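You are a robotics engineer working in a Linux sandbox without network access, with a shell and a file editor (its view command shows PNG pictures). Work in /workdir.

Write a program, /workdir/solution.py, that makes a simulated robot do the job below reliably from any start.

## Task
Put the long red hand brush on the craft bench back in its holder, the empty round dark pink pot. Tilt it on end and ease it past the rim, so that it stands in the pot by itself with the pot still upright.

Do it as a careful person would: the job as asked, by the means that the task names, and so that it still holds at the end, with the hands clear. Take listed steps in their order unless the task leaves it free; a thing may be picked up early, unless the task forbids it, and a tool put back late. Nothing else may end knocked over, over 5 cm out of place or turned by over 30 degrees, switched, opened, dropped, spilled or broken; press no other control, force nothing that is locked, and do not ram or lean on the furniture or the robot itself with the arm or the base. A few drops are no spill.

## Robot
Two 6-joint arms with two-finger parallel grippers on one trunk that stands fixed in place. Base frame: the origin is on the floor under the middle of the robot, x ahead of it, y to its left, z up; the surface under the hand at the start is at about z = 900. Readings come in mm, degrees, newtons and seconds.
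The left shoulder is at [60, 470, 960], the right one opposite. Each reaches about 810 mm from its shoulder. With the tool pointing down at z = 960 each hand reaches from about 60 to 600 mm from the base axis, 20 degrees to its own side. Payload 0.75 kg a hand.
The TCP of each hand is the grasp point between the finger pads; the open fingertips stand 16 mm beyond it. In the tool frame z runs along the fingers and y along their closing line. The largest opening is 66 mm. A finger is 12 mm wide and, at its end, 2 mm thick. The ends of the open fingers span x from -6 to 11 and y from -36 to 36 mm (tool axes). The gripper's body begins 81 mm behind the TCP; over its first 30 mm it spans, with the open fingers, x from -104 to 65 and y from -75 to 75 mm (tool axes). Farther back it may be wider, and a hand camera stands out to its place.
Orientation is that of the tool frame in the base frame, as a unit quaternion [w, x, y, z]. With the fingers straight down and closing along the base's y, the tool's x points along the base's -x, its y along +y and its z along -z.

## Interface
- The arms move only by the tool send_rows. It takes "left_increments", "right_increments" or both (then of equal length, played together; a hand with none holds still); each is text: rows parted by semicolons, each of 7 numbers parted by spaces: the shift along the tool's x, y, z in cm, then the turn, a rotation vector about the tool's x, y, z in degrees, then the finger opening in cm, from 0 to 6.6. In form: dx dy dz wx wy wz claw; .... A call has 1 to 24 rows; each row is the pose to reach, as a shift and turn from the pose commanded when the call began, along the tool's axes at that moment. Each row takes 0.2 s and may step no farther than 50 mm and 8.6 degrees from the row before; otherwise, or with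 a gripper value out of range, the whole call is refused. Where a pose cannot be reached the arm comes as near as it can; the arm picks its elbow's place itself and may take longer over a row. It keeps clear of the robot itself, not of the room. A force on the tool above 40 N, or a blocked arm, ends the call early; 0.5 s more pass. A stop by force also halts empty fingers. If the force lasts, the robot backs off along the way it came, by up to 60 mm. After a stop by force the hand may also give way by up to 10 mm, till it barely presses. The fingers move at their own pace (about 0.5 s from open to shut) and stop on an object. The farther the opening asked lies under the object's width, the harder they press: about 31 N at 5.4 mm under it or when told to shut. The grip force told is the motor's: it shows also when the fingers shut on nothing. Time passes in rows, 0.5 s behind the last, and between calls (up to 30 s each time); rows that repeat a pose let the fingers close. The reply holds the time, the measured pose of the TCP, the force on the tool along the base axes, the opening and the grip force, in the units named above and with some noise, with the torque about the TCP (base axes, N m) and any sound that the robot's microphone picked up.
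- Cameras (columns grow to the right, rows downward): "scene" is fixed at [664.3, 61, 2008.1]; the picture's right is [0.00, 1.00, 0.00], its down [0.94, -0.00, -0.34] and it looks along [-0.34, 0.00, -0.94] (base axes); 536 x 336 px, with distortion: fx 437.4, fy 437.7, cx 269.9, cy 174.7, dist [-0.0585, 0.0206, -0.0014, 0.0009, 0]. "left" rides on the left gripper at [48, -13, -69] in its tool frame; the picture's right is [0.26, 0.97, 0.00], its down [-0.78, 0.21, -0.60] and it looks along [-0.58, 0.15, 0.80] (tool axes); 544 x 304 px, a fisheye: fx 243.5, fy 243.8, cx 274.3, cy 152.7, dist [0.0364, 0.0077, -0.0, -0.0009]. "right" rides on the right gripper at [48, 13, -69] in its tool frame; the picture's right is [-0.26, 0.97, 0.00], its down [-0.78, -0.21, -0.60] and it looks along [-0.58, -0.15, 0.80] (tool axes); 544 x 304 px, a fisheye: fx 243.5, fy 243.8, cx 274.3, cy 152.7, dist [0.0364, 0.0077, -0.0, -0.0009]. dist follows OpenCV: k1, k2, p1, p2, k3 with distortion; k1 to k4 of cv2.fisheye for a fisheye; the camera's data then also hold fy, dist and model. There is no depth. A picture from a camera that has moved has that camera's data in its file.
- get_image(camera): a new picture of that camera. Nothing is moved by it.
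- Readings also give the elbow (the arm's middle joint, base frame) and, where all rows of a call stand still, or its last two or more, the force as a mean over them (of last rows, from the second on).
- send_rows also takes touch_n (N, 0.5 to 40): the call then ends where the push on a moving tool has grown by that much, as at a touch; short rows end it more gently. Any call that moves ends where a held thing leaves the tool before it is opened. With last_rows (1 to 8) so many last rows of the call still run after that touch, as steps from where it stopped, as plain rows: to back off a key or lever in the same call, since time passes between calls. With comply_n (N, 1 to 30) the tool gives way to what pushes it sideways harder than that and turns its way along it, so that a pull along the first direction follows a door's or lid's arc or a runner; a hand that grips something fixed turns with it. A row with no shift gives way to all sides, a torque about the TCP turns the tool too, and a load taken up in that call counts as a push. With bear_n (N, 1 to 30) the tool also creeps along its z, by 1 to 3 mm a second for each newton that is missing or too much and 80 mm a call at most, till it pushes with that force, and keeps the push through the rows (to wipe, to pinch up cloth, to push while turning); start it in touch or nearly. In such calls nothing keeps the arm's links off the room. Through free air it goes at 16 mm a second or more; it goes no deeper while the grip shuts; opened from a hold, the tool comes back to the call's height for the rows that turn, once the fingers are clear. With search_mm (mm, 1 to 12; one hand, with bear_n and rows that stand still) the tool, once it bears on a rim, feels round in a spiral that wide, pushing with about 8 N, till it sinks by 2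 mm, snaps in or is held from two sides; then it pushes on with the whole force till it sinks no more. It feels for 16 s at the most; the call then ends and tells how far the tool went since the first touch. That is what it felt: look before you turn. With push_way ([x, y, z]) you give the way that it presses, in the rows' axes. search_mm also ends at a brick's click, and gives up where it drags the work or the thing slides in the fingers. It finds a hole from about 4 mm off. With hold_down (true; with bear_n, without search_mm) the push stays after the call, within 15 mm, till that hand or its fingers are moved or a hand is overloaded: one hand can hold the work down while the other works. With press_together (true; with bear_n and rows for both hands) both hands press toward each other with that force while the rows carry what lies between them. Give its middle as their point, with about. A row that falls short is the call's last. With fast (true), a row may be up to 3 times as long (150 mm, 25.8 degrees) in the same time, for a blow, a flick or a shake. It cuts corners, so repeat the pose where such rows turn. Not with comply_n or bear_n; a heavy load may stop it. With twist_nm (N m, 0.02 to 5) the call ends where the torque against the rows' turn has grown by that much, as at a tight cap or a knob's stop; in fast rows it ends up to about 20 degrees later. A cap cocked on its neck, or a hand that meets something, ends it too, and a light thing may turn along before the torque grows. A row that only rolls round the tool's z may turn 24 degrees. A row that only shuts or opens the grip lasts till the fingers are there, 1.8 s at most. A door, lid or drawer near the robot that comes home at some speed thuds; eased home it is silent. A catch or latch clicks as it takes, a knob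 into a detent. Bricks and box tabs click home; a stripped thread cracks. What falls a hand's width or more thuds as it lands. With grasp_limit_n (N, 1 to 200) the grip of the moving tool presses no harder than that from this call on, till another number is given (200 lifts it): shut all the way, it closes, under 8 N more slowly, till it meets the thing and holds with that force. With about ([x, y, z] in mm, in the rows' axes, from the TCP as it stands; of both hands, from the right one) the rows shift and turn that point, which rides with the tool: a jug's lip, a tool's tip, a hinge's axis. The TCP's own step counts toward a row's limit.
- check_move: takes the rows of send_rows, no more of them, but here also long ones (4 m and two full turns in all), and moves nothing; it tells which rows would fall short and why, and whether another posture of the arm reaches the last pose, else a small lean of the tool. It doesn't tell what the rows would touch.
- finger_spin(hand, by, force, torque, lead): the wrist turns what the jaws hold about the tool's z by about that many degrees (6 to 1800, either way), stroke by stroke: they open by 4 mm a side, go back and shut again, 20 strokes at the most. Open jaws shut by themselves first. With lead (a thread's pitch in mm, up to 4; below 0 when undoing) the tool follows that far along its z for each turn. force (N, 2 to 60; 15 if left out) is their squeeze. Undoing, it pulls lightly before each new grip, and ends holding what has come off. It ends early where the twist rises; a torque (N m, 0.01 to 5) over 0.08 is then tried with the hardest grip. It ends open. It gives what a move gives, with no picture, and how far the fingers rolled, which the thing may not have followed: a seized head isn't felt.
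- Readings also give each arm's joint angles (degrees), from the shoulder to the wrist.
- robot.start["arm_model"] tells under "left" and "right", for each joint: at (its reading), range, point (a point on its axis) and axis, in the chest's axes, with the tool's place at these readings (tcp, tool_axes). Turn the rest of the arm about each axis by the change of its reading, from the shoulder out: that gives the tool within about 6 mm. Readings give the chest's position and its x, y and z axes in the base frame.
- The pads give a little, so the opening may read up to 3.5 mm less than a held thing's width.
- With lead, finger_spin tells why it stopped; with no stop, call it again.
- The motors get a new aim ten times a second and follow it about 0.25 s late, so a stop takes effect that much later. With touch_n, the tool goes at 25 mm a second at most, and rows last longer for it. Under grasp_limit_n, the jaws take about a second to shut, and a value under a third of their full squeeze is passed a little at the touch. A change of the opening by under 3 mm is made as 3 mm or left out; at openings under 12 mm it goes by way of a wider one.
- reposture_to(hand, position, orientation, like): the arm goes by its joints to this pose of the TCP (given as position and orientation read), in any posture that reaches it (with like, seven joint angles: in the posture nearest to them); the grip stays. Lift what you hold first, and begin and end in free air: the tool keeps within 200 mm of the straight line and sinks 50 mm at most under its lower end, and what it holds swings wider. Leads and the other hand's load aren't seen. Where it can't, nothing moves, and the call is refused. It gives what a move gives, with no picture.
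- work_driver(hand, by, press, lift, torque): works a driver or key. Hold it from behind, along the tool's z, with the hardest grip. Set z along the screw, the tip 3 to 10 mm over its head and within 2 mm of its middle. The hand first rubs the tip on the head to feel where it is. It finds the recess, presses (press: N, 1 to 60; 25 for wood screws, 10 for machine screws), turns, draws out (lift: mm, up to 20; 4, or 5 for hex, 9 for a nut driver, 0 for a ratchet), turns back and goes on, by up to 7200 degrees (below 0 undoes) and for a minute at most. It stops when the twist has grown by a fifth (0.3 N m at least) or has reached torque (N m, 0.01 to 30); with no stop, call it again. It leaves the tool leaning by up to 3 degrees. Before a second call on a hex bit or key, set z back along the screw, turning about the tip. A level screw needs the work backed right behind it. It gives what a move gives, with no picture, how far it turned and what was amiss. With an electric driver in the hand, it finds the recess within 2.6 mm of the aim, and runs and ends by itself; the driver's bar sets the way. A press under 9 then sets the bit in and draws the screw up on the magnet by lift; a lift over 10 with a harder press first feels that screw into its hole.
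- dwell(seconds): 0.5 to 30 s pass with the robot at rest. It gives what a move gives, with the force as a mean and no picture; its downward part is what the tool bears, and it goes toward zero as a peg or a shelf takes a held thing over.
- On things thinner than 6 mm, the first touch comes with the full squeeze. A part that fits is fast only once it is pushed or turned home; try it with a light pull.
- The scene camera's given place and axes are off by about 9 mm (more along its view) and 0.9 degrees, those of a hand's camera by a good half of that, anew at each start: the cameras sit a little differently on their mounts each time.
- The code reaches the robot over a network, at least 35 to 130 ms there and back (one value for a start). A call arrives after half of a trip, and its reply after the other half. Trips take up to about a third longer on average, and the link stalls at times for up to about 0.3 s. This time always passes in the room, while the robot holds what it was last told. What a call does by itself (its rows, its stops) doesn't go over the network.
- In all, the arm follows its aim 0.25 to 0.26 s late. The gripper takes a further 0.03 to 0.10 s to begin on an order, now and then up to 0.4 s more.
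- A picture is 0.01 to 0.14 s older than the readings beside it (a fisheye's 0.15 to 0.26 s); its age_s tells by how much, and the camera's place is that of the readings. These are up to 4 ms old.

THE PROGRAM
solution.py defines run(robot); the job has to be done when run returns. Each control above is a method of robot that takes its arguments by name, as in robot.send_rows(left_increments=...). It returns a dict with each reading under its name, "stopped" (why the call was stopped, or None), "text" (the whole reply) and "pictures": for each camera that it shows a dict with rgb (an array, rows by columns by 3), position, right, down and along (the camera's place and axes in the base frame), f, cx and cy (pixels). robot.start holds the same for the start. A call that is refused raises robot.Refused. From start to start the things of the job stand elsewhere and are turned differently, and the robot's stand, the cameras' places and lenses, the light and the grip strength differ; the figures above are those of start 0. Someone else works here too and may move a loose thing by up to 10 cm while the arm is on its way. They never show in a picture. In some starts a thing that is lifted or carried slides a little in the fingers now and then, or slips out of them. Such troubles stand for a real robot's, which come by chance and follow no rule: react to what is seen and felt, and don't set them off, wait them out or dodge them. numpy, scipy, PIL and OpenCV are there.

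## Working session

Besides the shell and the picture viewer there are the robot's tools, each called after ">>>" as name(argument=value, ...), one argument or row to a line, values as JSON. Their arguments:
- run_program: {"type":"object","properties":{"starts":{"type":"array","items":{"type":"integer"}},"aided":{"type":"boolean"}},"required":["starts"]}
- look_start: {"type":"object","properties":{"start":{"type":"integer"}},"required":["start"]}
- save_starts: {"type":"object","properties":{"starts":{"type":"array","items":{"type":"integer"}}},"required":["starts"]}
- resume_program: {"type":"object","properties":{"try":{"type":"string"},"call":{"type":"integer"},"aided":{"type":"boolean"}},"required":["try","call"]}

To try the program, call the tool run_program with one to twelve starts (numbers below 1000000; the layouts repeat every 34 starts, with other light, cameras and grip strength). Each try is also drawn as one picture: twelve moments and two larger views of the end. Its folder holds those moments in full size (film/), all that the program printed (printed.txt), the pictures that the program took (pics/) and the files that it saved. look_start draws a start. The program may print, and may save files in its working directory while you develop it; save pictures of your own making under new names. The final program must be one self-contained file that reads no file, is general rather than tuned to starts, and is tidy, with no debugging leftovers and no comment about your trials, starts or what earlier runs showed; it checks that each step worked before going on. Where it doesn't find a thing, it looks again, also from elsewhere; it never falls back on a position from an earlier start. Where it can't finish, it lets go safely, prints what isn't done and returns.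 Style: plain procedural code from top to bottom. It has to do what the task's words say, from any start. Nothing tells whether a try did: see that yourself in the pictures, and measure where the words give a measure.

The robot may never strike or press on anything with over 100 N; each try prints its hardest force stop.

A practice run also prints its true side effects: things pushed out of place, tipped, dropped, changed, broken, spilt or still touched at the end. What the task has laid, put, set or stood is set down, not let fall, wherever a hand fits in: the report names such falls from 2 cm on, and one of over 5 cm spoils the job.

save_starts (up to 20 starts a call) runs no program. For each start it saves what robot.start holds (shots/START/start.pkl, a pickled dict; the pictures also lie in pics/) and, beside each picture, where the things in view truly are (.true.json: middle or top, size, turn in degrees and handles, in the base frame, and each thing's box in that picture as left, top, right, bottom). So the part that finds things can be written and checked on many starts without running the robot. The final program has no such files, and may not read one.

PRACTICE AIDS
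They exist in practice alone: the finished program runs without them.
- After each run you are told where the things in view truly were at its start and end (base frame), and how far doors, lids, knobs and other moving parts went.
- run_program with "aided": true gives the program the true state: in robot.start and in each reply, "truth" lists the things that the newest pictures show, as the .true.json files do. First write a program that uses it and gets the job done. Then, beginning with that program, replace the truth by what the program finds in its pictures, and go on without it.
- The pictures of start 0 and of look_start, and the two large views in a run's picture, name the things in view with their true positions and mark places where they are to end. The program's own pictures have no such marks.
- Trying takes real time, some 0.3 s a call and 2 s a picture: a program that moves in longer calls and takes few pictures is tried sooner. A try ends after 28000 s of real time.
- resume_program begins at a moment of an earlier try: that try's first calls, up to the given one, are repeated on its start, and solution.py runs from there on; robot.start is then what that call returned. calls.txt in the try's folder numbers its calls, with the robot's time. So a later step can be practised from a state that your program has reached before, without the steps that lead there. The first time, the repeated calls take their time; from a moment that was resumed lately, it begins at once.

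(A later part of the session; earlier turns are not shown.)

```bash
cd /workdir && cat -n dev/main.py
```

```text
     1	"""Stand the red hand brush, head down, in the dark pink pot.
     2	
     3	The right hand takes the brush by the rear of its block, turns it on end and lowers it into the pot. The left
     4	hand's camera watches from two sides and measures the brush against the pot itself, so that the errors of the
     5	joint readings and of the camera mounts drop out.
     6	
     7	Lengths are in mm. A pose is a pair (origin, axes). The brush's frame has x toward its head, z from the bristle
     8	tips to its back, and its origin under its middle. The pot's frame has its origin in the middle of its bottom.
     9	"""
    10	import itertools
    11	
    12	import cv2
    13	import numpy as np
    14	from scipy.ndimage import map_coordinates
    15	from scipy.spatial import ConvexHull
    16	from scipy.spatial.transform import Rotation
    17	
    18	UP = np.array([0.0, 0.0, 1.0])
    19	FLAT = np.array([1.0, 1.0, 0.0])
    20	BENCH = 900.0
    21	POT_HEIGHT = 110.0
    22	SAFE_HEIGHT = BENCH + POT_HEIGHT + 50
    23	
    24	# Cross-sections of the brush's red parts: x, half width, underside, top.
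    25	BLOCK = np.array([[-17, 17, 45.5, 61], [80, 17.3, 46, 61], [112, 17, 46, 61], [142, 13, 46, 61]])
    26	HANDLE = np.array([[-142, 1, 64, 70], [-135, 9.5, 61.3, 71.4], [-122, 10, 57.3, 73.6], [-60, 11, 52.8, 70.5],
    27	                   [6, 11, 48.3, 66.5]])
    28	BRUSH_MIDDLE = np.array([0.0, 0.0, 53.0])
    29	BRUSH_TIP = np.array([142.0, 0.0, 32.0])
    30	BRUSH_HULL = np.array([*itertools.product((-20, 142), (-20, 20), (0, 61)), (-142, 0, 67)], float)
    31	HAND_HULL = np.array([*itertools.product((-104, 65), (-75, 0, 75), (-81, -111)), (0, -36, 16), (0, 36, 16)], float)
    32	
    33	SHOULDER = {"left": np.array([60.0, 470.0, 960.0]), "right": np.array([60.0, -470.0, 960.0])}
    34	UPPER_ARM, FOREARM, HAND_LENGTH, ELBOW_OFFSET = 305.9, 300.0, 200.0, 11.3
    35	EASY_REACH, FULL_REACH = 572.0, 590.0
    36	WRIST_BEND = 22.0  # the level hand points this far right of the arm, which keeps the wrist from going straight
    37	LEFT_CAMERA = np.array([48.0, -13.0, -69.0])
    38	OPEN, SHUT = 66.0, 0.0
    39	DENT=2.5;INW=lambda w:0.06
    40	
    41	# Hues that may part the brush's red from the pot's pink; the colour cast decides which of them does.
    42	HUE_SPLITS = {"pot": (-np.inf, -0.03, 0.05, 0.12), "brush": (np.inf, 0.16, 0.09, 0.02)}
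    43	
    44	
    45	# ---------------------------------------------------------------- geometry
    46	
    47	def turn(vector):
    48	    return Rotation.from_rotvec(vector).as_matrix()
    49	
    50	
    51	def turn_vector(axes):
    52	    return Rotation.from_matrix(axes).as_rotvec()
    53	
    54	
    55	def euler(order, angles):
    56	    return Rotation.from_euler(order, angles, degrees=True).as_matrix()
    57	
    58	
    59	def toward(heading):
    60	    return euler("Z", heading)[:, 0]
    61	
    62	
    63	def heading_of(vector):
    64	    return np.degrees(np.arctan2(vector[1], vector[0]))
    65	
    66	
    67	def place(pose, points):
    68	    return pose[0] + np.asarray(points) @ pose[1].T
    69	
    70	
    71	def compose(outer, inner):
    72	    return place(outer, inner[0]), outer[1] @ inner[1]
    73	
    74	
    75	def invert(pose):
    76	    return -pose[0] @ pose[1], pose[1].T
    77	
    78	
    79	def shifted(pose, shift):
    80	    return pose[0] + shift, pose[1]
    81	
    82	
    83	def require(condition, trouble):
    84	    if not condition:
    85	        raise RuntimeError(trouble)
    86	
    87	
    88	# ---------------------------------------------------------------- shapes
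    89	
    90	def corner(a, b, radius):
    91	    a, b = a + radius, b + radius
    92	    return np.hypot(np.maximum(a, 0), np.maximum(b, 0)) + np.minimum(np.maximum(a, b), 0) - radius
    93	
    94	
    95	def surface_distance(thing, points):
    96	    """Signed distance from points in the thing's frame to its coloured surface."""
    97	    x, y, z = points[..., 0], np.abs(points[..., 1]), points[..., 2]
    98	    if thing == "pot":
    99	        return corner(np.hypot(x, y) - 43.3 - 0.053 * z, np.maximum(-2.5 - z, z - POT_HEIGHT), 0.5)
   100	    parts = []
   101	    for part, radius in ((BLOCK, 4.8), (HANDLE, 6.4)):
   102	        half, low, high = (np.interp(x, part[:, 0], part[:, k]) for k in (1, 2, 3))
   103	        across = corner(y - half, np.maximum(low - z, z - high), radius)
   104	        parts.append(corner(across, np.maximum(part[0, 0] - x, x - part[-1, 0]), 1.5))
   105	    return np.minimum(*parts)
   106	
   107	
   108	def core_points(thing):
   109	    """Points spread through the inside of the thing's coloured part."""
   110	    if thing == "pot":
   111	        return np.array([33 * toward(heading) + z * UP for heading in range(0, 360, 45) for z in (12, 50, 90)])
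   112	    x = np.linspace(-132, 134, 30)
   113	    return np.c_[x, 0 * x, np.interp(x, [-135, 0, 20], [66, 57, 54])]
   114	
   115	
   116	# ---------------------------------------------------------------- pictures
   117	
   118	def make_view(picture):
   119	    """The camera's pose and lens, with the colour measures that tell red and pink from the rest."""
   120	    k = picture["dist"]
   121	    if picture["model"] == "fisheye":
   122	        angle = np.linspace(0, 1.5, 1500)
   123	        radius = angle * np.polyval([k[3], k[2], k[1], k[0], 1], angle ** 2)
   124	    else:
   125	        angle = np.linspace(0, 1.05, 1500)
   126	        radius = np.tan(angle) * np.polyval([k[4], k[1], k[0], 1], np.tan(angle) ** 2)
   127	    red, green, blue = cv2.split(cv2.GaussianBlur(picture["rgb"].astype(np.float32), (0, 0), 0.7))
   128	    redness = red - green - 0.65 * (green - blue)
   129	    hue = cv2.GaussianBlur(blue - green, (0, 0), 1.0) / (np.abs(cv2.GaussianBlur(red - green, (0, 0), 1.0)) + 1)
   130	    axes = turn(turn_vector(np.column_stack([picture["right"], picture["down"], picture["along"]])))
   131	    return {"pose": (np.array(picture["position"], float), axes),
   132	            "focal": np.array([picture["f"], picture["fy"]]), "middle": np.array([picture["cx"], picture["cy"]]),
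   133	            "angle": angle, "radius": np.maximum.accumulate(radius),
   134	            "redness": redness, "share": redness / (red + 20), "hue": hue,
   135	            "black": ((red < 95) & (red - blue < 0.25 * red + 3)).astype(np.float32)}
   136	
   137	
   138	def rays(view, pixels):
   139	    flat = (pixels - view["middle"]) / view["focal"]
   140	    radius = np.linalg.norm(flat, axis=1) + 1e-9
   141	    angle = np.interp(radius, view["radius"], view["angle"])
   142	    return np.c_[flat * (np.sin(angle) / radius)[:, None], np.cos(angle)] @ view["pose"][1].T
   143	
   144	
   145	def project(view, points):
   146	    local = place(invert(view["pose"]), points)
   147	    radius = np.hypot(local[:, 0], local[:, 1]) + 1e-9
   148	    scale = np.interp(np.arctan2(radius, local[:, 2]), view["angle"], view["radius"]) / radius
   149	    return local[:, :2] * scale[:, None] * view["focal"] + view["middle"]
   150	
   151	
   152	def at_height(view, pixels, height):
   153	    eye, directions = view["pose"][0], rays(view, pixels)
   154	    return eye + directions * ((BENCH + height - eye[2]) / np.minimum(directions[:, 2], -0.01))[:, None]
   155	
   156	
   157	def sample(image, pixels, outside=0.0, order=1):
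   158	    return map_coordinates(image, [pixels[..., 1], pixels[..., 0]], order=order, cval=outside)
   159	
   160	
   161	def outline(thing, view, split):
   162	    """The view with the edge points of all patches in the thing's colour.
   163	
   164	    An edge point is hidden where the patch ends at the robot or the picture's border, and free where it ends
   165	    neither there nor at another red thing.
   166	    """
   167	    mask = (view["share"] > 0.25) & (view["hue"] > split if thing == "pot" else view["hue"] < split)
   168	    mask = cv2.morphologyEx(mask.astype(np.uint8), cv2.MORPH_OPEN, np.ones((3, 3), np.uint8))
   169	    patches, edges = np.zeros(mask.shape, np.int32), [np.zeros((0, 6))]
   170	    for number, contour in enumerate(cv2.findContours(mask, cv2.RETR_EXTERNAL, cv2.CHAIN_APPROX_NONE)[0], 1):
   171	        if len(contour) > 25 and cv2.contourArea(contour) > 1.6 * len(contour):
   172	            cv2.drawContours(patches, [contour], 0, number, -1)
   173	            along = np.roll(contour[:, 0], -3, 0) - np.roll(contour[:, 0], 3, 0)
   174	            sides = ConvexHull(contour[:, 0]).equations
   175	            dent = -(contour[:, 0] @ sides[:, :2].T + sides[:, 2]).max(1)
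   176	            edges.append(np.c_[contour[:, 0], -along[:, 1], along[:, 0], np.full(len(contour), number), dent][::2])
   177	    edges = np.vstack(edges)
   178	    pixels, normal = edges[:, :2], edges[:, 2:4] / (np.linalg.norm(edges[:, 2:4], axis=1)[:, None] + 1e-9)
   179	    across = pixels[:, None] + np.arange(-3.5, 4.01, 0.5)[:, None] * normal[:, None]
   180	    profile, beyond = sample(view["redness"], across), across[:, -1]
   181	    inner, outer = profile[:, :5].max(1), profile[:, -2:].mean(1)
   182	    covered = np.clip((profile[:, 3:] - outer[:, None]) / np.maximum(inner - outer, 1)[:, None], 0, 1)
   183	    hidden = (sample(view["black"], beyond, 1.0) > 0.5) | (thing == "pot") & (edges[:, 5] > DENT)
   184	    free = ~hidden & (inner - outer > 15) & (sample(view["share"], beyond) < 0.2)
   185	    return {**view, "patches": patches, "patch": edges[:, 4], "hidden": hidden, "free": free,
   186	            "edge": pixels + normal * (0.5 * covered.sum(1) - 2.25)[:, None]}
   187	
   188	
   189	def behind_bristles(thing, eye, directions):
   190	    """Which rays, given in the thing's frame, pass through bristles before they reach the block."""
   191	    if thing == "pot" or eye[2] > BLOCK[0, 2]:
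   192	        return np.zeros(len(directions), bool)
   193	    underside = eye + directions * ((BLOCK[0, 2] - eye[2]) / np.maximum(directions[:, 2], 1e-6))[:, None]
   194	    return (np.abs(underside[:, 1]) < 24) & (underside[:, 0] > BLOCK[0, 0])
   195	
   196	
   197	def edge_misses(thing, sight, pose):
   198	    """How far each edge point lies outside the thing's silhouette (px), its slope by the pose, and if it is free."""
   199	    eye, directions = place(invert(pose), sight["pose"][0]), rays(sight, sight["edge"]) @ pose[1]
   200	    depth = directions @ (55 * UP - eye)
   201	    for offsets in (np.linspace(-150, 150, 39), np.linspace(-7, 7, 15)):
   202	        depths = np.maximum(depth[:, None] + offsets, 25)
   203	        nearest = surface_distance(thing, eye + depths[..., None] * directions[:, None]).argmin(1)
   204	        depth = depths[np.arange(len(depths)), nearest]
   205	    points, scale = eye + depth[:, None] * directions, sight["focal"][0] / depth
   206	    slope = surface_distance(thing, points[:, None] + np.eye(3) / 2)
   207	    slope -= surface_distance(thing, points[:, None] - np.eye(3) / 2)
   208	    slope -= directions * (slope * directions).sum(1)[:, None]
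   209	    miss = surface_distance(thing, points) * scale
   210	    free = sight["free"] & ~behind_bristles(thing, eye, directions)
   211	    jacobian = -np.c_[slope @ pose[1].T, np.cross(points, slope) @ pose[1].T] * scale[:, None]
   212	    return miss, jacobian, free
   213	
   214	
   215	def doubt_of(pose, shift, degrees, about):
   216	    """Covariance of a pose that may be shifted, and turned about a point, by so much."""
   217	    turns = np.vstack([np.cross(np.eye(3), pose[0] - about).T, np.eye(3)]) * np.radians(degrees)
   218	    return turns @ turns.T + np.diag(np.r_[np.square(shift) * np.ones(3), 0, 0, 0])
   219	
   220	
   221	def agreement(thing, sight, pose):
   222	    """How well the pose explains the sight, from 0 to 1: what shows of the thing, times the edges that fit."""
   223	    eye, core = place(invert(pose), sight["pose"][0]), core_points(thing)
   224	    pixels = project(sight, place(pose, core))
   225	    under = sample(sight["patches"], pixels, order=0)
   226	    plain = (under == 0) & (sample(sight["black"], pixels, 1.0) < 0.5)
   227	    shows = np.where(behind_bristles(thing, eye, core - eye), 0.8 * plain, under > 0)
   228	    miss, _, free = edge_misses(thing, sight, pose)
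   229	    excused = (sight["hidden"] | (free != sight["free"])) & (miss < 1.5)
   230	    weight = np.isin(sight["patch"], under) * np.where(excused, 0.2, 1)
   231	    return shows.mean() * np.sum(weight * (free | excused) / (1 + (miss / 1.5) ** 2)) / (weight.sum() + 5)
   232	
   233	
   234	def fit(thing, sights, guess, doubt):
   235	    """Fit the thing's silhouette to the sights, from coarse to fine. Gives a score and the pose."""
   236	    pose, change, trust = guess, np.zeros(6), np.linalg.inv(doubt)
   237	    for width in np.r_[np.geomspace(25, 1, 14), np.ones(4)]:
   238	        stiffness, pull = trust.copy(), trust @ change
   239	        for sight in sights:
   240	            miss, jacobian, free = edge_misses(thing, sight, pose)
   241	            weight = np.where(free | (miss > 0), 0.3, INW(width)) / (1 + (miss / width) ** 2) ** 2 / width ** 1.5
   242	            stiffness += jacobian.T @ (jacobian * weight[:, None])
   243	            pull += jacobian.T @ (weight * miss)
   244	        change -= np.linalg.solve(stiffness, pull)
   245	        pose = guess[0] + change[:3], turn(change[3:]) @ guess[1]
   246	    return np.mean([agreement(thing, sight, pose) for sight in sights]) - 0.002 * change @ trust @ change, pose
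   247	
   248	
   249	def best_of(fits):
   250	    return max([(0.0, None), *fits], key=lambda found: found[0])
   251	
   252	
   253	def track_brush(views, guesses, shift, degrees):
   254	    """The best fit of the brush to the views near one of the guesses, which may be off by so much."""
   255	    fits = []
   256	    for split in HUE_SPLITS["brush"]:
   257	        sights = [outline("brush", view, split) for view in views]
   258	        for guess in guesses:
   259	            fits.append(fit("brush", sights, guess, doubt_of(guess, shift, degrees, place(guess, BRUSH_MIDDLE))))
   260	    return best_of(fits)
   261	
   262	
   263	def resting_guesses(thing, sight, edge):
   264	    """Poses in which the thing could rest on the bench to make this patch."""
   265	    middle = at_height(sight, edge.mean(0)[None], 55)[0]
   266	    length = np.hypot(*np.ptp(edge, axis=0)) / sight["focal"][0] * np.linalg.norm(middle - sight["pose"][0])
   267	    if not (150 < middle[0] < 950 and abs(middle[1]) < 750 and 75 < length < 500):
   268	        return []
   269	    if thing == "pot":
   270	        return [(middle - 55 * UP, np.eye(3))]
   271	    guesses = []
   272	    for roll, height in ((0, 58), (90, 18), (-90, 18), (180, 11)):
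   273	        points = at_height(sight, edge, height)
   274	        middle = points.mean(0)
   275	        line = np.linalg.svd(points - middle, full_matrices=False)[2][0]
< truncated lines 277-372 >
...       axes = forearm_axes(between[:3]) @ euler("ZYZ", between[3:])
   372	        pose = SHOULDER[hand] + between[:3] + HAND_LENGTH * axes[:, 2], axes
   373	        waypoints.append(within_reach(hand, shifted(pose, max(floor - lowest(state, hand, pose), 0) * UP)))
   374	    follow(state, hand, waypoints)
   375	
   376	
   377	def steer(state, goal):
   378	    """Ease the right hand to a near pose, adding to its aim what the soft joints leave undone."""
   379	    for _ in range(4):
   380	        at, aim = tool_pose(state), state["aim"]["right"]
   381	        shift, swing = goal[0] - at[0], goal[1] @ at[1].T
   382	        if np.linalg.norm(shift) < 1.5 and np.degrees(np.linalg.norm(turn_vector(swing))) < 0.8:
   383	            break
   384	        follow(state, "right", [within_reach("right", (aim[0] + shift, swing @ aim[1]), FULL_REACH + 8)], step=8.0)
   385	    require(np.linalg.norm(goal[0] - tool_pose(state)[0]) < 12, "the right hand did not get to its place")
   386	
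   387	
   388	def set_fingers(state, opening):
   389	    state["opening"] = opening
   390	    follow(state, "right", [state["aim"]["right"]] * 3)
   391	
   392	
   393	def rise(state):
   394	    """Lift the right hand, with what it holds, above everything on the bench."""
   395	    aim = state["aim"]["right"]
   396	    missing = SAFE_HEIGHT - lowest(state, "right", aim)
   397	    if missing > 0:
   398	        follow(state, "right", [within_reach("right", shifted(aim, missing * k / 4 * UP)) for k in (1, 2, 3, 4)], 14.0)
   399	
   400	
   401	def let_go(state):
   402	    """Open the fingers in two stages, lift them clear of what lies under them, and draw them back."""
   403	    state["held"] = None
   404	    for opening in (min(state["reply"]["right_finger_gap"] + 10, OPEN), OPEN):
   405	        set_fingers(state, opening)
   406	    aim = state["aim"]["right"]
   407	    back = -aim[1][:, 2] * FLAT
   408	    shifts = (30 * UP, 60 * UP + 5 * back, 75 * UP + 50 * back, 90 * UP + 140 * back)
   409	    follow(state, "right", [within_reach("right", shifted(aim, shift)) for shift in shifts], step=10.0)
   410	
   411	
   412	def lookout(hand, swing, heading):
   413	    return SHOULDER[hand] + 250 * toward(swing) + 230 * UP, euler("ZY", [heading, 180])
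   414	
   415	
   416	# ---------------------------------------------------------------- finding things
   417	
   418	def look(state, camera):
   419	    return make_view(state["robot"].get_image(camera=camera)["pictures"][camera])
   420	
   421	
   422	def search(state, thing):
   423	    """Find the thing on the bench, moving the right arm aside and using the hand cameras if need be."""
   424	    found = []
   425	    for pose in (None, lookout("right", -25, 40), lookout("right", 55, 40), lookout("right", 15, -10)):
   426	        if pose is not None:
   427	            travel(state, "right", pose)
   428	        for camera in ("scene", "right"):
   429	            found.append(locate(thing, look(state, camera)))
   430	            if found[-1][0] > (0.6 if thing == "pot" else 0.75):
   431	                return found[-1][1]
   432	    score, pose = best_of(found)
   433	    require(score > 0.5, f"the {thing} was not found on the bench")
   434	    return pose
   435	
   436	
   437	def look_closely(state, brush):
   438	    view = look(state, "right")
   439	    score, brush = best_of([locate("brush", view, brush[0]), track_brush([view], [brush], 6, 3)])
   440	    require(score > 0.4, "the brush is not under the hand")
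   441	    return brush
   442	
   443	
   444	def watch_pose(pot, side):
   445	    """Pose of the left hand whose camera takes in the pot, and the brush above it, from this side."""
   446	    axes = euler("ZY", [side + 174, 131])
   447	    return pot + 365 * toward(side) + 240 * UP - axes @ LEFT_CAMERA, axes
   448	
   449	
   450	def watch(state, pot):
   451	    """Look at the pot from two sides. Gives its place and the views, each set right by the pot in it."""
   452	    hand_heading = heading_of(pot - SHOULDER["right"]) - WRIST_BEND
   453	    poses = [watch_pose(pot, hand_heading + side) for side in (80, 132)]
   454	    views, places = [], []
   455	    for pose in sorted(poses, key=lambda pose: np.linalg.norm(pose[0] - state["aim"]["left"][0])):
   456	        travel(state, "left", pose)
   457	        view = look(state, "left")
   458	        score, seen = locate("pot", view, pot)
   459	        require(score > 0.35, "the pot is not seen standing in its place")
   460	        places.append(seen[0])
   461	        views.append({**view, "pose": compose(invert((seen[0], turn(np.cross(UP, seen[1][:, 2])))), view["pose"])})
   462	    seen_at = np.mean(places, 0) * FLAT + BENCH * UP
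   463	    if np.linalg.norm(seen_at - pot) > 15:
   464	        pot = seen_at
   465	    return pot, [{**view, "pose": shifted(view["pose"], pot)} for view in views]
   466	
   467	
   468	# ---------------------------------------------------------------- picking up
   469	
   470	def grip_pose(brush, grip):
   471	    point, axes = grip
   472	    return place(brush, point), euler("Z", heading_of(brush[1][:, 0])) @ axes
   473	
   474	
   475	def can_grip(pose, pot, reach):
   476	    hull = place(pose, HAND_HULL)
   477	    beside_pot = np.linalg.norm((hull - pot) * FLAT, axis=1) < 110
   478	    return (stretch("right", pose) < reach and np.all(np.abs(wrist_angles("right", pose)) < [165, 120, 172])
   479	            and np.all(hull[beside_pot, 2] > BENCH + POT_HEIGHT + 10))
   480	
   481	
   482	def choose_grip(brush, pot):
   483	    """A grip within reach, and whether it suits the pot. Any other grip serves to fetch the brush nearer."""
   484	    on_side = abs(brush[1][2, 2]) < 0.7
   485	    point = np.array([-34, 0, 59]) + 4 * brush[1][2] if on_side else np.array([0, 0, 49 + 3 * brush[1][2, 2]])
   486	    for swing, pitch in sorted(itertools.product((0, 4, -4, 9, -9), (0, 3, -3, 7)), key=np.linalg.norm):
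   487	        grip = point, euler("ZY", [swing, 180 + pitch])
   488	        if can_grip(grip_pose(brush, grip), pot, EASY_REACH):
   489	            return grip, True
   490	    offsets = (0, -40, -80) if on_side else (0, 30, -40, 60, -80, 90, 120, -115)
   491	    choices = itertools.product(offsets, range(-25, 21, 5), (0, 8, -8), (0, 180))
   492	    for offset, pitch, roll, swing in sorted(choices, key=lambda choice: np.abs(choice) @ [0.4, 1, 2, 0.01]):
   493	        grip = point + [offset, 0, 7 * (offset < 0 and not on_side)], euler("ZYX", [swing, 180 + pitch, roll])
   494	        faces_brush = offset * toward(swing)[0] <= 0
   495	        if faces_brush and can_grip(grip_pose(brush, grip), pot, EASY_REACH):
   496	            return grip, False
   497	    raise RuntimeError("the brush lies out of reach")
   498	
   499	
   500	def pick_up(state, brush, pot):
   501	    """Close in on the brush under the hand camera and grip it. Tells whether the grip suits the pot."""
   502	    grip, suits = choose_grip(brush, pot)
   503	    for _ in range(2):
   504	        travel(state, "right", shifted(grip_pose(brush, grip), 125 * UP))
   505	        brush, planned = look_closely(state, brush), grip
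   506	        grip, suits = choose_grip(brush, pot)
   507	        if np.degrees(np.linalg.norm(turn_vector(planned[1].T @ grip[1]))) < 10:
   508	            break
   509	    for height in (50, 40):
   510	        travel(state, "right", shifted(grip_pose(brush, grip), height * UP)) if height == 50 else steer(state, within_reach("right", shifted(grip_pose(brush, grip), height * UP)))
   511	        before, brush = brush, look_closely(state, brush)
   512	        require(np.linalg.norm(place(brush, grip[0]) - place(before, grip[0])) < 25, "the brush was moved")
   513	    for height in (20, 0):
   514	        steer(state, shifted(grip_pose(brush, grip), height * UP))
   515	    set_fingers(state, SHUT)
   516	    require(12 < state["reply"]["right_finger_gap"] < 45, "the fingers did not close on the brush")
   517	    state["held"], state["rest"] = compose(invert(tool_pose(state)), brush), brush
   518	    return suits
   519	
   520	
   521	def check_hold(state):
   522	    """See by the hand's own camera how the brush now sits in the fingers."""
   523	    at = tool_pose(state)
   524	    guesses = [compose((at[0], at[1] @ euler("Y", pivot)), state["held"]) for pivot in (0, -15, 15, -30)]
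   525	    score, brush = track_brush([look(state, "right")], guesses, 4, 6)
   526	    if score > 0.3:
   527	        state["held"] = compose(invert(at), brush)
   528	
   529	
   530	def set_down(state, pot):
   531	    """Lay the held brush on the bench as it lay before, but beside the pot and well within reach."""
   532	    spot = np.array([pot[0] + 20, SHOULDER["right"][1] + 170, state["rest"][0][2]])
   533	    swing = heading_of(spot - SHOULDER["right"]) - heading_of(state["rest"][0] - SHOULDER["right"])
   534	    goal = compose((spot, euler("Z", swing) @ state["rest"][1]), invert(state["held"]))
   535	    travel(state, "right", shifted(goal, (lowest(state, "right", state["aim"]["right"]) - BENCH) * UP))
   536	    for height in (15, 2):
   537	        steer(state, shifted(goal, height * UP))
   538	    let_go(state)
   539	
   540	
   541	def take_brush(state, pot):
   542	    """Get the brush into the grip that suits the pot, fetching it nearer first if that grip is out of reach."""
   543	    for _ in range(3):
   544	        suits = pick_up(state, search(state, "brush"), pot)
   545	        steer(state, within_reach("right", shifted(tool_pose(state), 25 * UP)))
   546	        if suits:
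   547	            return
   548	        set_down(state, pot)
   549	        rise(state)
   550	    raise RuntimeError("the brush cannot be gripped so that it fits the pot")
   551	
   552	
   553	# ---------------------------------------------------------------- standing it in the pot
   554	
   555	def on_end(held, foot, height):
   556	    """Hand pose that holds the brush head down, its tip this high over the foot, and the brush's lean.
   557	
   558	    The brush leans toward the shoulder no more than the arm's reach demands.
   559	    """
   560	    arm = heading_of(foot - SHOULDER["right"])
   561	    upright = Rotation.align_vectors([-UP, toward(arm - WRIST_BEND)], [held[1][:, 0], UP], [1000, 1])[0].as_matrix()
   562	    half_depth = max(POT_HEIGHT - height, 0) / 2
   563	    for lean in np.arange(0, 30, 0.5):
   564	        axes = turn(np.radians(lean) * np.cross(toward(arm), UP)) @ upright
   565	        pose = foot + (height + half_depth) * UP - axes @ place(held, BRUSH_TIP - [half_depth, 0, 0]), axes
   566	        if stretch("right", pose) < EASY_REACH + 4:
   567	            break
   568	    return pose, lean
   569	
   570	
   571	def turn_on_end(state, pot):
   572	    """Turn the brush head down short of the pot, then bring it over the pot."""
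   573	    rise(state)
   574	    short_of_pot = pot - 130 * toward(heading_of(pot - SHOULDER["right"]))
   575	    travel(state, "right", on_end(state["held"], short_of_pot, SAFE_HEIGHT - BENCH)[0])
   576	    check_hold(state)
   577	    require(on_end(state["held"], pot, 0)[1] < 12, "the brush cannot be held upright at the pot")
   578	    rise(state)
   579	    travel(state, "right", on_end(state["held"], pot, SAFE_HEIGHT - BENCH)[0])
   580	
   581	
   582	def measure(state, pot, held, shift, degrees):
   583	    """Measure the held brush against the pot. Gives the pot's place and the brush's pose in the hand as read."""
   584	    pot, views = watch(state, pot)
   585	    at = tool_pose(state)
   586	    expected = compose(at, held)
   587	    score, brush = track_brush(views, [expected], shift, degrees)
   588	    if score < 0.45:
   589	        guesses = [shifted(expected, np.array(shift)) for shift in itertools.product((-20, 20), repeat=3)]
   590	        score, brush = best_of([(score, brush), track_brush(views, guesses, 20, 10)])
   591	    require(score > 0.25, "the brush is not seen over the pot")
   592	    return pot, compose(invert(at), brush)
   593	
   594	
   595	def lower_in(state, pot):
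   596	    """Lower the brush to the pot's bottom in stages, going on from each only when it is seen to be centred."""
   597	    pot, held = measure(state, pot, state["held"], 20, 7)
   598	    for height in (135, 85, 30, 5):
   599	        for _ in range(4):
   600	            now = place(compose(tool_pose(state), held), BRUSH_TIP)[2] - BENCH
   601	            for between in (*np.arange(now - 20, height + 10, -20), height):
   602	                steer(state, on_end(held, pot, between)[0])
   603	            pot, held = measure(state, pot, held, 6, 2.5)
   604	            brush = compose(tool_pose(state), held)
   605	            miss = place(brush, BRUSH_TIP) - place(compose(on_end(held, pot, height)[0], held), BRUSH_TIP)
   606	            if np.hypot(*miss[:2]) < (4 if height > POT_HEIGHT else 8) and miss[2] < (12 if height > 5 else 6):
   607	                break
   608	        else:
   609	            raise RuntimeError("the brush could not be lined up with the pot")
   610	    return pot, brush
   611	
   612	
   613	def stands_in_pot(state, pot, brush):
   614	    """Whether the brush, last seen in this pose, now stands on the bottom of the upright pot."""
   615	    pot, views = watch(state, pot)
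   616	    tip = place(brush, BRUSH_TIP)
   617	    leans = [turn(0.2 * toward(heading)) for heading in range(0, 360, 90)]
   618	    guesses = [compose((pot + 5 * UP, lean), shifted(brush, -tip)) for lean in (np.eye(3), *leans)]
   619	    score, brush = track_brush(views, guesses, 12, 10)
   620	    return score > 0.2 and np.linalg.norm(place(brush, BRUSH_TIP) - pot) < 50
   621	
   622	
   623	def run(robot):
   624	    state = {"robot": robot, "reply": robot.start, "opening": OPEN, "held": None, "rest": None}
   625	    state["aim"] = {hand: tool_pose(state, hand) for hand in SHOULDER}
   626	    pot = None
   627	    for _ in range(5):
   628	        try:
   629	            travel(state, "left", lookout("left", 0, 0))
   630	            if state["held"] is not None:
   631	                rise(state)
   632	                set_down(state, pot)
   633	            set_fingers(state, OPEN)
   634	            rise(state)
   635	            pot = search(state, "pot")[0] * FLAT + BENCH * UP
   636	            take_brush(state, pot)
   637	            turn_on_end(state, pot)
   638	            pot, brush = lower_in(state, pot)
   639	            let_go(state)
   640	            require(stands_in_pot(state, pot, brush), "the brush is not seen standing in the pot")
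   641	            travel(state, "left", lookout("left", 0, 0))
   642	            print("Done: the brush stands in the pot.")
   643	            return
   644	        except (RuntimeError, robot.Refused) as trouble:
   645	            print("Trouble:", trouble)
   646	    print("Not done: the brush does not stand in the pot.")
```

```bash
cd /workdir && cat dev/ed.py dev/dbg.py dev/show.py dev/acc.py dev/hand.py; ls runs | tail -30; ls dev
```

```text
s=open('/workdir/dev/main.py').read()
def rep(a,b):
    global s
    assert s.count(a)==1,(s.count(a),a)
    s=s.replace(a,b)
def func(name,text):
    global s
    a=s.index('def '+name+'(');b=s.find('\n\n\n',a)
    s=s[:a]+text.strip('\n')+(s[b:] if b>0 else '\n')
def save():
    open('/workdir/dev/main.py','w').write(s);open('/workdir/solution.py','w').write(s+open('/workdir/dev/dbg.py').read());compile(s,'x','exec')

# ---- debug wrapper (dev only)
import pickle as _pk, builtins as _b, time as _t, traceback as _tb
_run=run;_LOG=[];_T={'t':0}
def _tr(*a): _b.print('%6.1f'%_T['t'],*a,file=open('trace.txt','a'))
def print(*a): _b.print(*a);_tr('PRINT',*a)
def _f(x):
    if isinstance(x,tuple) and len(x)==2 and getattr(x[1],'shape',None)==(3,3): return '%s%s'%(np.round(x[0]).astype(int).tolist(),np.round(Rotation.from_matrix(x[1]).as_euler('ZYX',degrees=True)).astype(int).tolist())
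    if isinstance(x,tuple): return ' '.join(map(_f,x))
    if isinstance(x,np.ndarray): return str(x.round(1).tolist())
    if isinstance(x,float): return '%.2f'%x
    if isinstance(x,(dict,list)): return ''
    return str(x)
def _wrap(n):
    g=globals()[n]
    def w(*a,**k):
        if n not in('locate','track_brush','choose_grip'): _tr('>',n);_LOG.append(('enter',n))
        r=g(*a,**k);_tr('<',n,a[0] if isinstance(a[0],str) else '',_f(r))
        if n=='locate':_LOG.append((n,a[0],[(a[1]['id'],a[1]['pose'])],r))
        if n=='track_brush':_LOG.append((n,'brush',[(v['id'],v['pose']) for v in a[0]],r,a[1:]))
        if n=='measure':_LOG.append((n,r))
        return r
    globals()[n]=w
for _n in 'locate track_brush choose_grip search pick_up check_hold set_down turn_on_end measure let_go stands_in_pot'.split():
    if _n in globals(): _wrap(_n)
_mv=make_view
def make_view(p): return {**_mv(p),'id':p.get('id')}
class _R:
    def __init__(s,r): s.r=r;s.start=r.start;s.Refused=r.Refused;s.n=0;s.calls=0
    def get_image(s,camera):
        r=s.r.get_image(camera=camera);r['pictures'][camera]['id']=s.n;_LOG.append(('pic',camera,s.n,r));_tr('pic',s.n,camera);s.n+=1;s.calls+=1;return r
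    def __getattr__(s,name):
        def call(**k):
            if 'HOOK' in globals(): k=HOOK(s,k)
            r=getattr(s.r,name)(**k);s.last=r;s.calls+=1;_T['t']=r['time'];_LOG.append(('move',k,r));h='left' if 'left_increments' in k else 'right'
            _tr('  m%d'%s.calls,h[0],r[h+'_position'],np.delete(r[h+'_joint angles'],2).round().astype(int).tolist(),'F%.0f'%np.linalg.norm(r[h+'_wrist_force']),r[h+'_finger_gap'],r['stopped'] or '')
            if r['stopped'] or 'short' in r['text'] or 'sound' in r['text']: _tr('TEXT',r['text'][:400].replace('\n',' | '))
            return r
        return call
def run(robot):
    try: _run(_R(robot))
    except Exception: _tr(_tb.format_exc());raise
    finally: _pk.dump(_LOG,open('log.pkl','wb'))
import sys,pickle;sys.path[:0]=['/workdir/dev']
from ov import *
from mont import mont
import main as S
ims=[];labs=[]
for arg in sys.argv[1:]:
    d,ids=arg.split(':');L=pickle.load(open(f'/workdir/runs/{d}/log.pkl','rb'));P={e[2]:e[3]['pictures'][e[1]] for e in L if e[0]=='pic'}
    for i in ids.split(','):
        th='pot' if i[-1]=='p' else 'brush';i=int(i.rstrip('p'));best=(0,None,None)
        for e in L:
            if e[0] in('locate','track_brush') and e[1]==th:
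                for j,vp in e[2]:
                    if j==i and e[3][0]>best[0]: best=(*e[3],vp)
        v=S.make_view(P[i]);v['pose']=best[2] or v['pose']
        ims.append(overlay(S,P[i]['rgb'],v,th,best[1]));labs.append('%s:%d %.2f'%(d,i,best[0]))
mont(ims,'/workdir/dev/m1.png',min(3,len(ims)),labels=labs)
import sys,glob,pickle;sys.path.insert(0,'/workdir/dev')
from main import *
np.set_printoptions(suppress=True,linewidth=200)
def true_brush(r,B):
    b=[t for t in r['truth'] if t['name']=='hand brush'][0];c=np.array(b['centre']);hv=np.array(b['handles'][0])-c
    for _ in range(3):
        v=B@[-84.6,0,24];B=turn(np.cross(v,hv)/np.linalg.norm(v)/np.linalg.norm(hv))@B
    return c-B@[0,0,39],B
if __name__=='__main__':
  for d in sorted(sum((glob.glob('/workdir/runs/'+p) for p in sys.argv[1:]),[])):
    print(d);sc=0
    for e in pickle.load(open(d+'/log.pkl','rb')):
        if e[0]=='move' and any(t['name']=='hand brush' for t in e[2]['truth']): r=e[2]
        if e[0]=='enter': sc=0;ps=[]
        if e[0]=='track_brush': sc=max(sc,e[3][0])
        if e[0]=='locate' and e[1]=='pot': ps.append(round(float(e[3][0]),2))
        if e[0]=='measure':
            pot,b=e[1];b=compose(tool_pose({'reply':r}),b);T=true_brush(r,b[1]);P=np.array([t for t in r['truth'] if t['name']=='pen pot'][0]['centre'])-55*UP
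            F=euler('Z',heading_of(pot-SHOULDER['right'])-22).T
            tt=place(T,BRUSH_TIP)-P
            print('  true',(F@tt).round(1),'lean',np.degrees(F@-T[1][:,0])[:2].round(1),'err',(F@(place(b,BRUSH_TIP)-pot-tt)).round(1),np.degrees(F@(T[1][:,0]-b[1][:,0]))[:2].round(1),'sc %.2f'%sc,ps,'poterr',(pot-P)[:2].round())
import sys,glob,pickle;sys.path.insert(0,'/workdir/dev')
from main import *
np.set_printoptions(suppress=True,linewidth=200)
for d in sorted(sum((glob.glob('/workdir/runs/'+p) for p in sys.argv[1:]),[])):
    print(d);last=None;st='';n=0
    for e in pickle.load(open(d+'/log.pkl','rb')):
        if e[0]=='enter': st=e[1]
        if e[0] in('move','pic'): n+=1
        if e[0]=='move':
            r=e[2];T={t['name']:t for t in r['truth']}
            if 'hand brush' not in T: continue
            b=T['hand brush'];inv=invert(tool_pose({'reply':r}));c=place(inv,b['centre']);h=place(inv,b['handles'][0])-c
            piv=np.degrees(np.arctan2(-h[2],h[0]))-15.8;P=np.array(T['pen pot']['centre']) if 'pen pot' in T else (last[5:8] if last is not None else np.zeros(3))
            held=r['right_finger_gap']<42
            cur=np.r_[c if held else b['centre'],piv*held,r['right_finger_gap']*3,P*2]
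            if 'pen pot' not in T and last is not None: cur[5:]=last[5:]
            if last is None or abs(cur-last).max()>3.5:
                print('  %3d %5.1f %-12s'%(n,r['time'],st),'gap',r['right_finger_gap'],'F',r['right_grip_force'],'inhand',c.round(1) if held else '','piv %.1f'%piv if held else '','B',b['centre'],b['tilt'],'P',cur[5:]/2);last=cur
006_start1
006_start1001
006_start12
006_start14
006_start2002
006_start3003
006_start4005
006_start6
007_start0
007_start17
007_start4
008_start0
008_start2
008_start23
008_start33
008_start4
008_start7
009_start33
010_start10
010_start11
010_start13
010_start15
010_start16
010_start23
010_start26
010_start3
010_start33
010_start5
010_start8
010_start9
acc.py
aided1.py
aided2.py
ba.py
ba2.py
ba3.py
col.py
dbg.py
ed.py
ev1.py
ev2.py
ev3.py
ev4.py
hand.py
lib0.py
lib1.py
m1.png
main.py
mont.py
ov.py
show.py
slide.py
solution_aided_backup.py
t_find.py
t_hand.py
v1.py
v2.py
v3.py
vis.py
```

```bash
cd /workdir && sed -n 274,376p dev/main.py; cat dev/ev4.py; cat dev/ov.py
```

```text
        middle = points.mean(0)
        line = np.linalg.svd(points - middle, full_matrices=False)[2][0]
        for way in (line, -line):
            axes, extent = euler("ZX", [heading_of(way), roll]), (points - middle) @ way
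            offsets = [extent.min() + 142, extent.max() - 142]
            for offset in offsets if np.ptp(offsets) > 40 else [np.mean(offsets)]:
                guesses.append((middle + offset * way - 58 * axes[:, 2], axes))
    return guesses


def locate(thing, view, around=None):
    """The best fit of the thing to one view, at rest on the bench: anywhere, or not far from a given place."""
    fits = []
    for split in HUE_SPLITS[thing]:
        sight = outline(thing, view, split)
        for number in np.unique(sight["patch"]):
            for guess in resting_guesses(thing, sight, sight["edge"][sight["patch"] == number]):
                if around is not None and np.linalg.norm(guess[0] - around) > 220:
                    continue
                under = sample(sight["patches"], project(sight, place(guess, core_points(thing))), order=0)
                near = np.isin(sight["patch"], [number, *under])
                own = {**sight, **{key: sight[key][near] for key in ("edge", "hidden", "free", "patch")}}
                doubt = doubt_of(guess, 6, 2.5, view["pose"][0]) + doubt_of(guess, (25, 25, 0), (2, 2, 5), guess[0])
                fits.append(fit(thing, [own], guess, doubt))
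    return best_of(fits)


# ---------------------------------------------------------------- arms

def wrist_of(hand, pose):
    return pose[0] - HAND_LENGTH * pose[1][:, 2] - SHOULDER[hand]


def stretch(hand, pose):
    return np.linalg.norm(wrist_of(hand, pose))


def forearm_axes(wrist):
    span = np.linalg.norm(wrist)
    bend = np.arccos(np.clip((FOREARM ** 2 + span ** 2 - UPPER_ARM ** 2) / (2 * FOREARM * span), -1, 1))
    return euler("ZY", [heading_of(wrist), np.degrees(np.arccos(wrist[2] / span) + bend)])


def wrist_angles(hand, pose):
    return Rotation.from_matrix(forearm_axes(wrist_of(hand, pose)).T @ pose[1]).as_euler("ZYZ", degrees=True)


def within_reach(hand, pose, limit=FULL_REACH):
    """The pose, drawn level toward the shoulder as far as the arm's length demands."""
    wrist = wrist_of(hand, pose)
    excess = np.hypot(*wrist[:2]) - np.sqrt(max(limit ** 2 - wrist[2] ** 2, 0))
    return shifted(pose, -max(excess, 0) * toward(heading_of(wrist)))


def tool_pose(state, hand="right"):
    reply = state["reply"]
    return np.array(reply[hand + "_position"]), Rotation.from_quat(np.roll(reply[hand + "_orientation"], -1)).as_matrix()


def lowest(state, hand, pose):
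    """Height of the lowest point of the hand and of what it holds."""
    hull = HAND_HULL
    if hand == "right" and state["held"] is not None:
        hull = np.vstack([hull, place(state["held"], BRUSH_HULL)])
    return place(pose, hull)[:, 2].min()


def follow(state, hand, waypoints, step=32.0):
    """Move the hand through the poses. A stop or a lost brush is raised as trouble."""
    poses = [state["aim"][hand]]
    for goal in waypoints:
        start = poses[-1]
        shift, swing = goal[0] - start[0], turn_vector(goal[1] @ start[1].T)
        count = 1 + int(max(np.linalg.norm(shift) / step, np.degrees(np.linalg.norm(swing)) / (step / 4)))
        poses += [(start[0] + shift * k / count, turn(swing * k / count) @ start[1]) for k in range(1, count + 1)]
    opening = state["opening"] if hand == "right" else OPEN
    for first in range(1, len(poses), 24):
        part = poses[first:first + 24]
        steps = [compose(invert(state["aim"][hand]), pose) for pose in part]
        rows = [[*shift / 10, *np.degrees(turn_vector(axes)), opening / 10] for shift, axes in steps]
        text = "; ".join(" ".join(f"{value:.3f}" for value in row) for row in rows)
        reply = state["reply"] = state["robot"].send_rows(**{hand + "_increments": text})
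        state["aim"][hand] = tool_pose(state, hand) if reply["stopped"] else part[-1]
        if state["held"] is not None and reply["right_finger_gap"] < 10:
            state["held"] = None
            raise RuntimeError("the brush slipped out of the fingers")
        require(not reply["stopped"], f"the {hand} arm was stopped: {reply['stopped']}")


def travel(state, hand, goal):
    """Go to a far pose the way the wrist joints allow, never lower than both ends or the safe height."""
    ends = state["aim"][hand], within_reach(hand, goal)
    first, last = (np.r_[wrist_of(hand, end), wrist_angles(hand, end)] for end in ends)
    floor = min(SAFE_HEIGHT, *(lowest(state, hand, end) for end in ends))
    count = 2 + int(np.linalg.norm((last - first) / [25, 25, 25, 7, 7, 7]))
    waypoints = []
    for between in np.linspace(first, last, count)[1:]:
        axes = forearm_axes(between[:3]) @ euler("ZYZ", between[3:])
        pose = SHOULDER[hand] + between[:3] + HAND_LENGTH * axes[:, 2], axes
        waypoints.append(within_reach(hand, shifted(pose, max(floor - lowest(state, hand, pose), 0) * UP)))
    follow(state, hand, waypoints)


import os;os.environ['OMP_NUM_THREADS']=os.environ['OPENBLAS_NUM_THREADS']='1'
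from acc import *
import main as M
D=[]
for d in sorted(glob.glob('/workdir/runs/'+sys.argv[1])):
    first=None;P={}
    for e in pickle.load(open(d+'/log.pkl','rb')):
        if e[0]=='pic':P[e[2]]=e[3]['pictures'][e[1]]
        if e[0]=='move' and any(t['name']=='hand brush' for t in e[2]['truth']): r=e[2]
        if e[0]=='enter': first=None
        if e[0]=='track_brush' and first is None: first=e
        if e[0]=='measure':
            b=compose(tool_pose({'reply':r}),e[1][1]);T=true_brush(r,b[1]);pot=np.array([t for t in r['truth'] if t['name']=='pen pot'][0]['centre'])-55*UP
            D.append(([make_view(P[i]) for i,_ in first[2]],T,pot))
for cfg in sys.argv[2:]:
    exec(cfg,M.__dict__);out={}
    for k,(vs,T,pot) in enumerate(D):
        V=[];ps=[]
        for v in vs:
            sc,seen=locate('pot',v,pot);ps.append(sc)
            V.append({**v,'pose':shifted(compose(invert((seen[0],turn(np.cross(UP,seen[1][:,2])))),v['pose']),pot)})
        rng=np.random.default_rng(k);sc,b=track_brush(V,[shifted(T,rng.normal(0,4,3))],6,2.5)
        F=euler('Z',heading_of(pot-SHOULDER['right'])-22).T;z=place(T,BRUSH_TIP)[2]-900
        out.setdefault(int(np.digitize(z,[12,50,110])),[]).append(np.r_[F@(place(b,BRUSH_TIP)-place(T,BRUSH_TIP)),sc*100,min(ps)*100])
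    print(cfg)
    for k in sorted(out): e=np.array(out[k]);print(' ',k,len(e),'mean',e.mean(0).round(1),'std',e.std(0).round(1)[:3],'max',abs(e).max(0).round(1)[:3],'min',e.min(0)[3:].round())
import sys;sys.path[:0]=['/workdir','/workdir/dev']
import cv2,numpy as np
def overlay(S,rgb,v,thing,pose,split=None,z=1):
    im=cv2.resize(np.ascontiguousarray(rgb[:,:,::-1]),None,fx=z,fy=z)
    if pose is None: return im
    if split is None: split=max(S.HUE_SPLITS[thing],key=lambda sp:S.agreement(thing,S.outline(thing,v,sp),pose))
    s=S.outline(thing,v,split);m,_,w=S.edge_misses(thing,s,pose)
    for q,g,e in zip(s['edge'],s['free'],m): cv2.circle(im,tuple(((q+.5)*z).astype(int)),1 if z>1 else 0,((0,255,0) if g else (255,255,0)) if abs(e)<1.5 else ((0,255,255) if g else (255,0,0)),-1)
    for q in S.project(v,S.place(pose,S.core_points(thing))): cv2.circle(im,tuple(((q+.5)*z).astype(int)),1,(255,255,255),-1)
    return im
```

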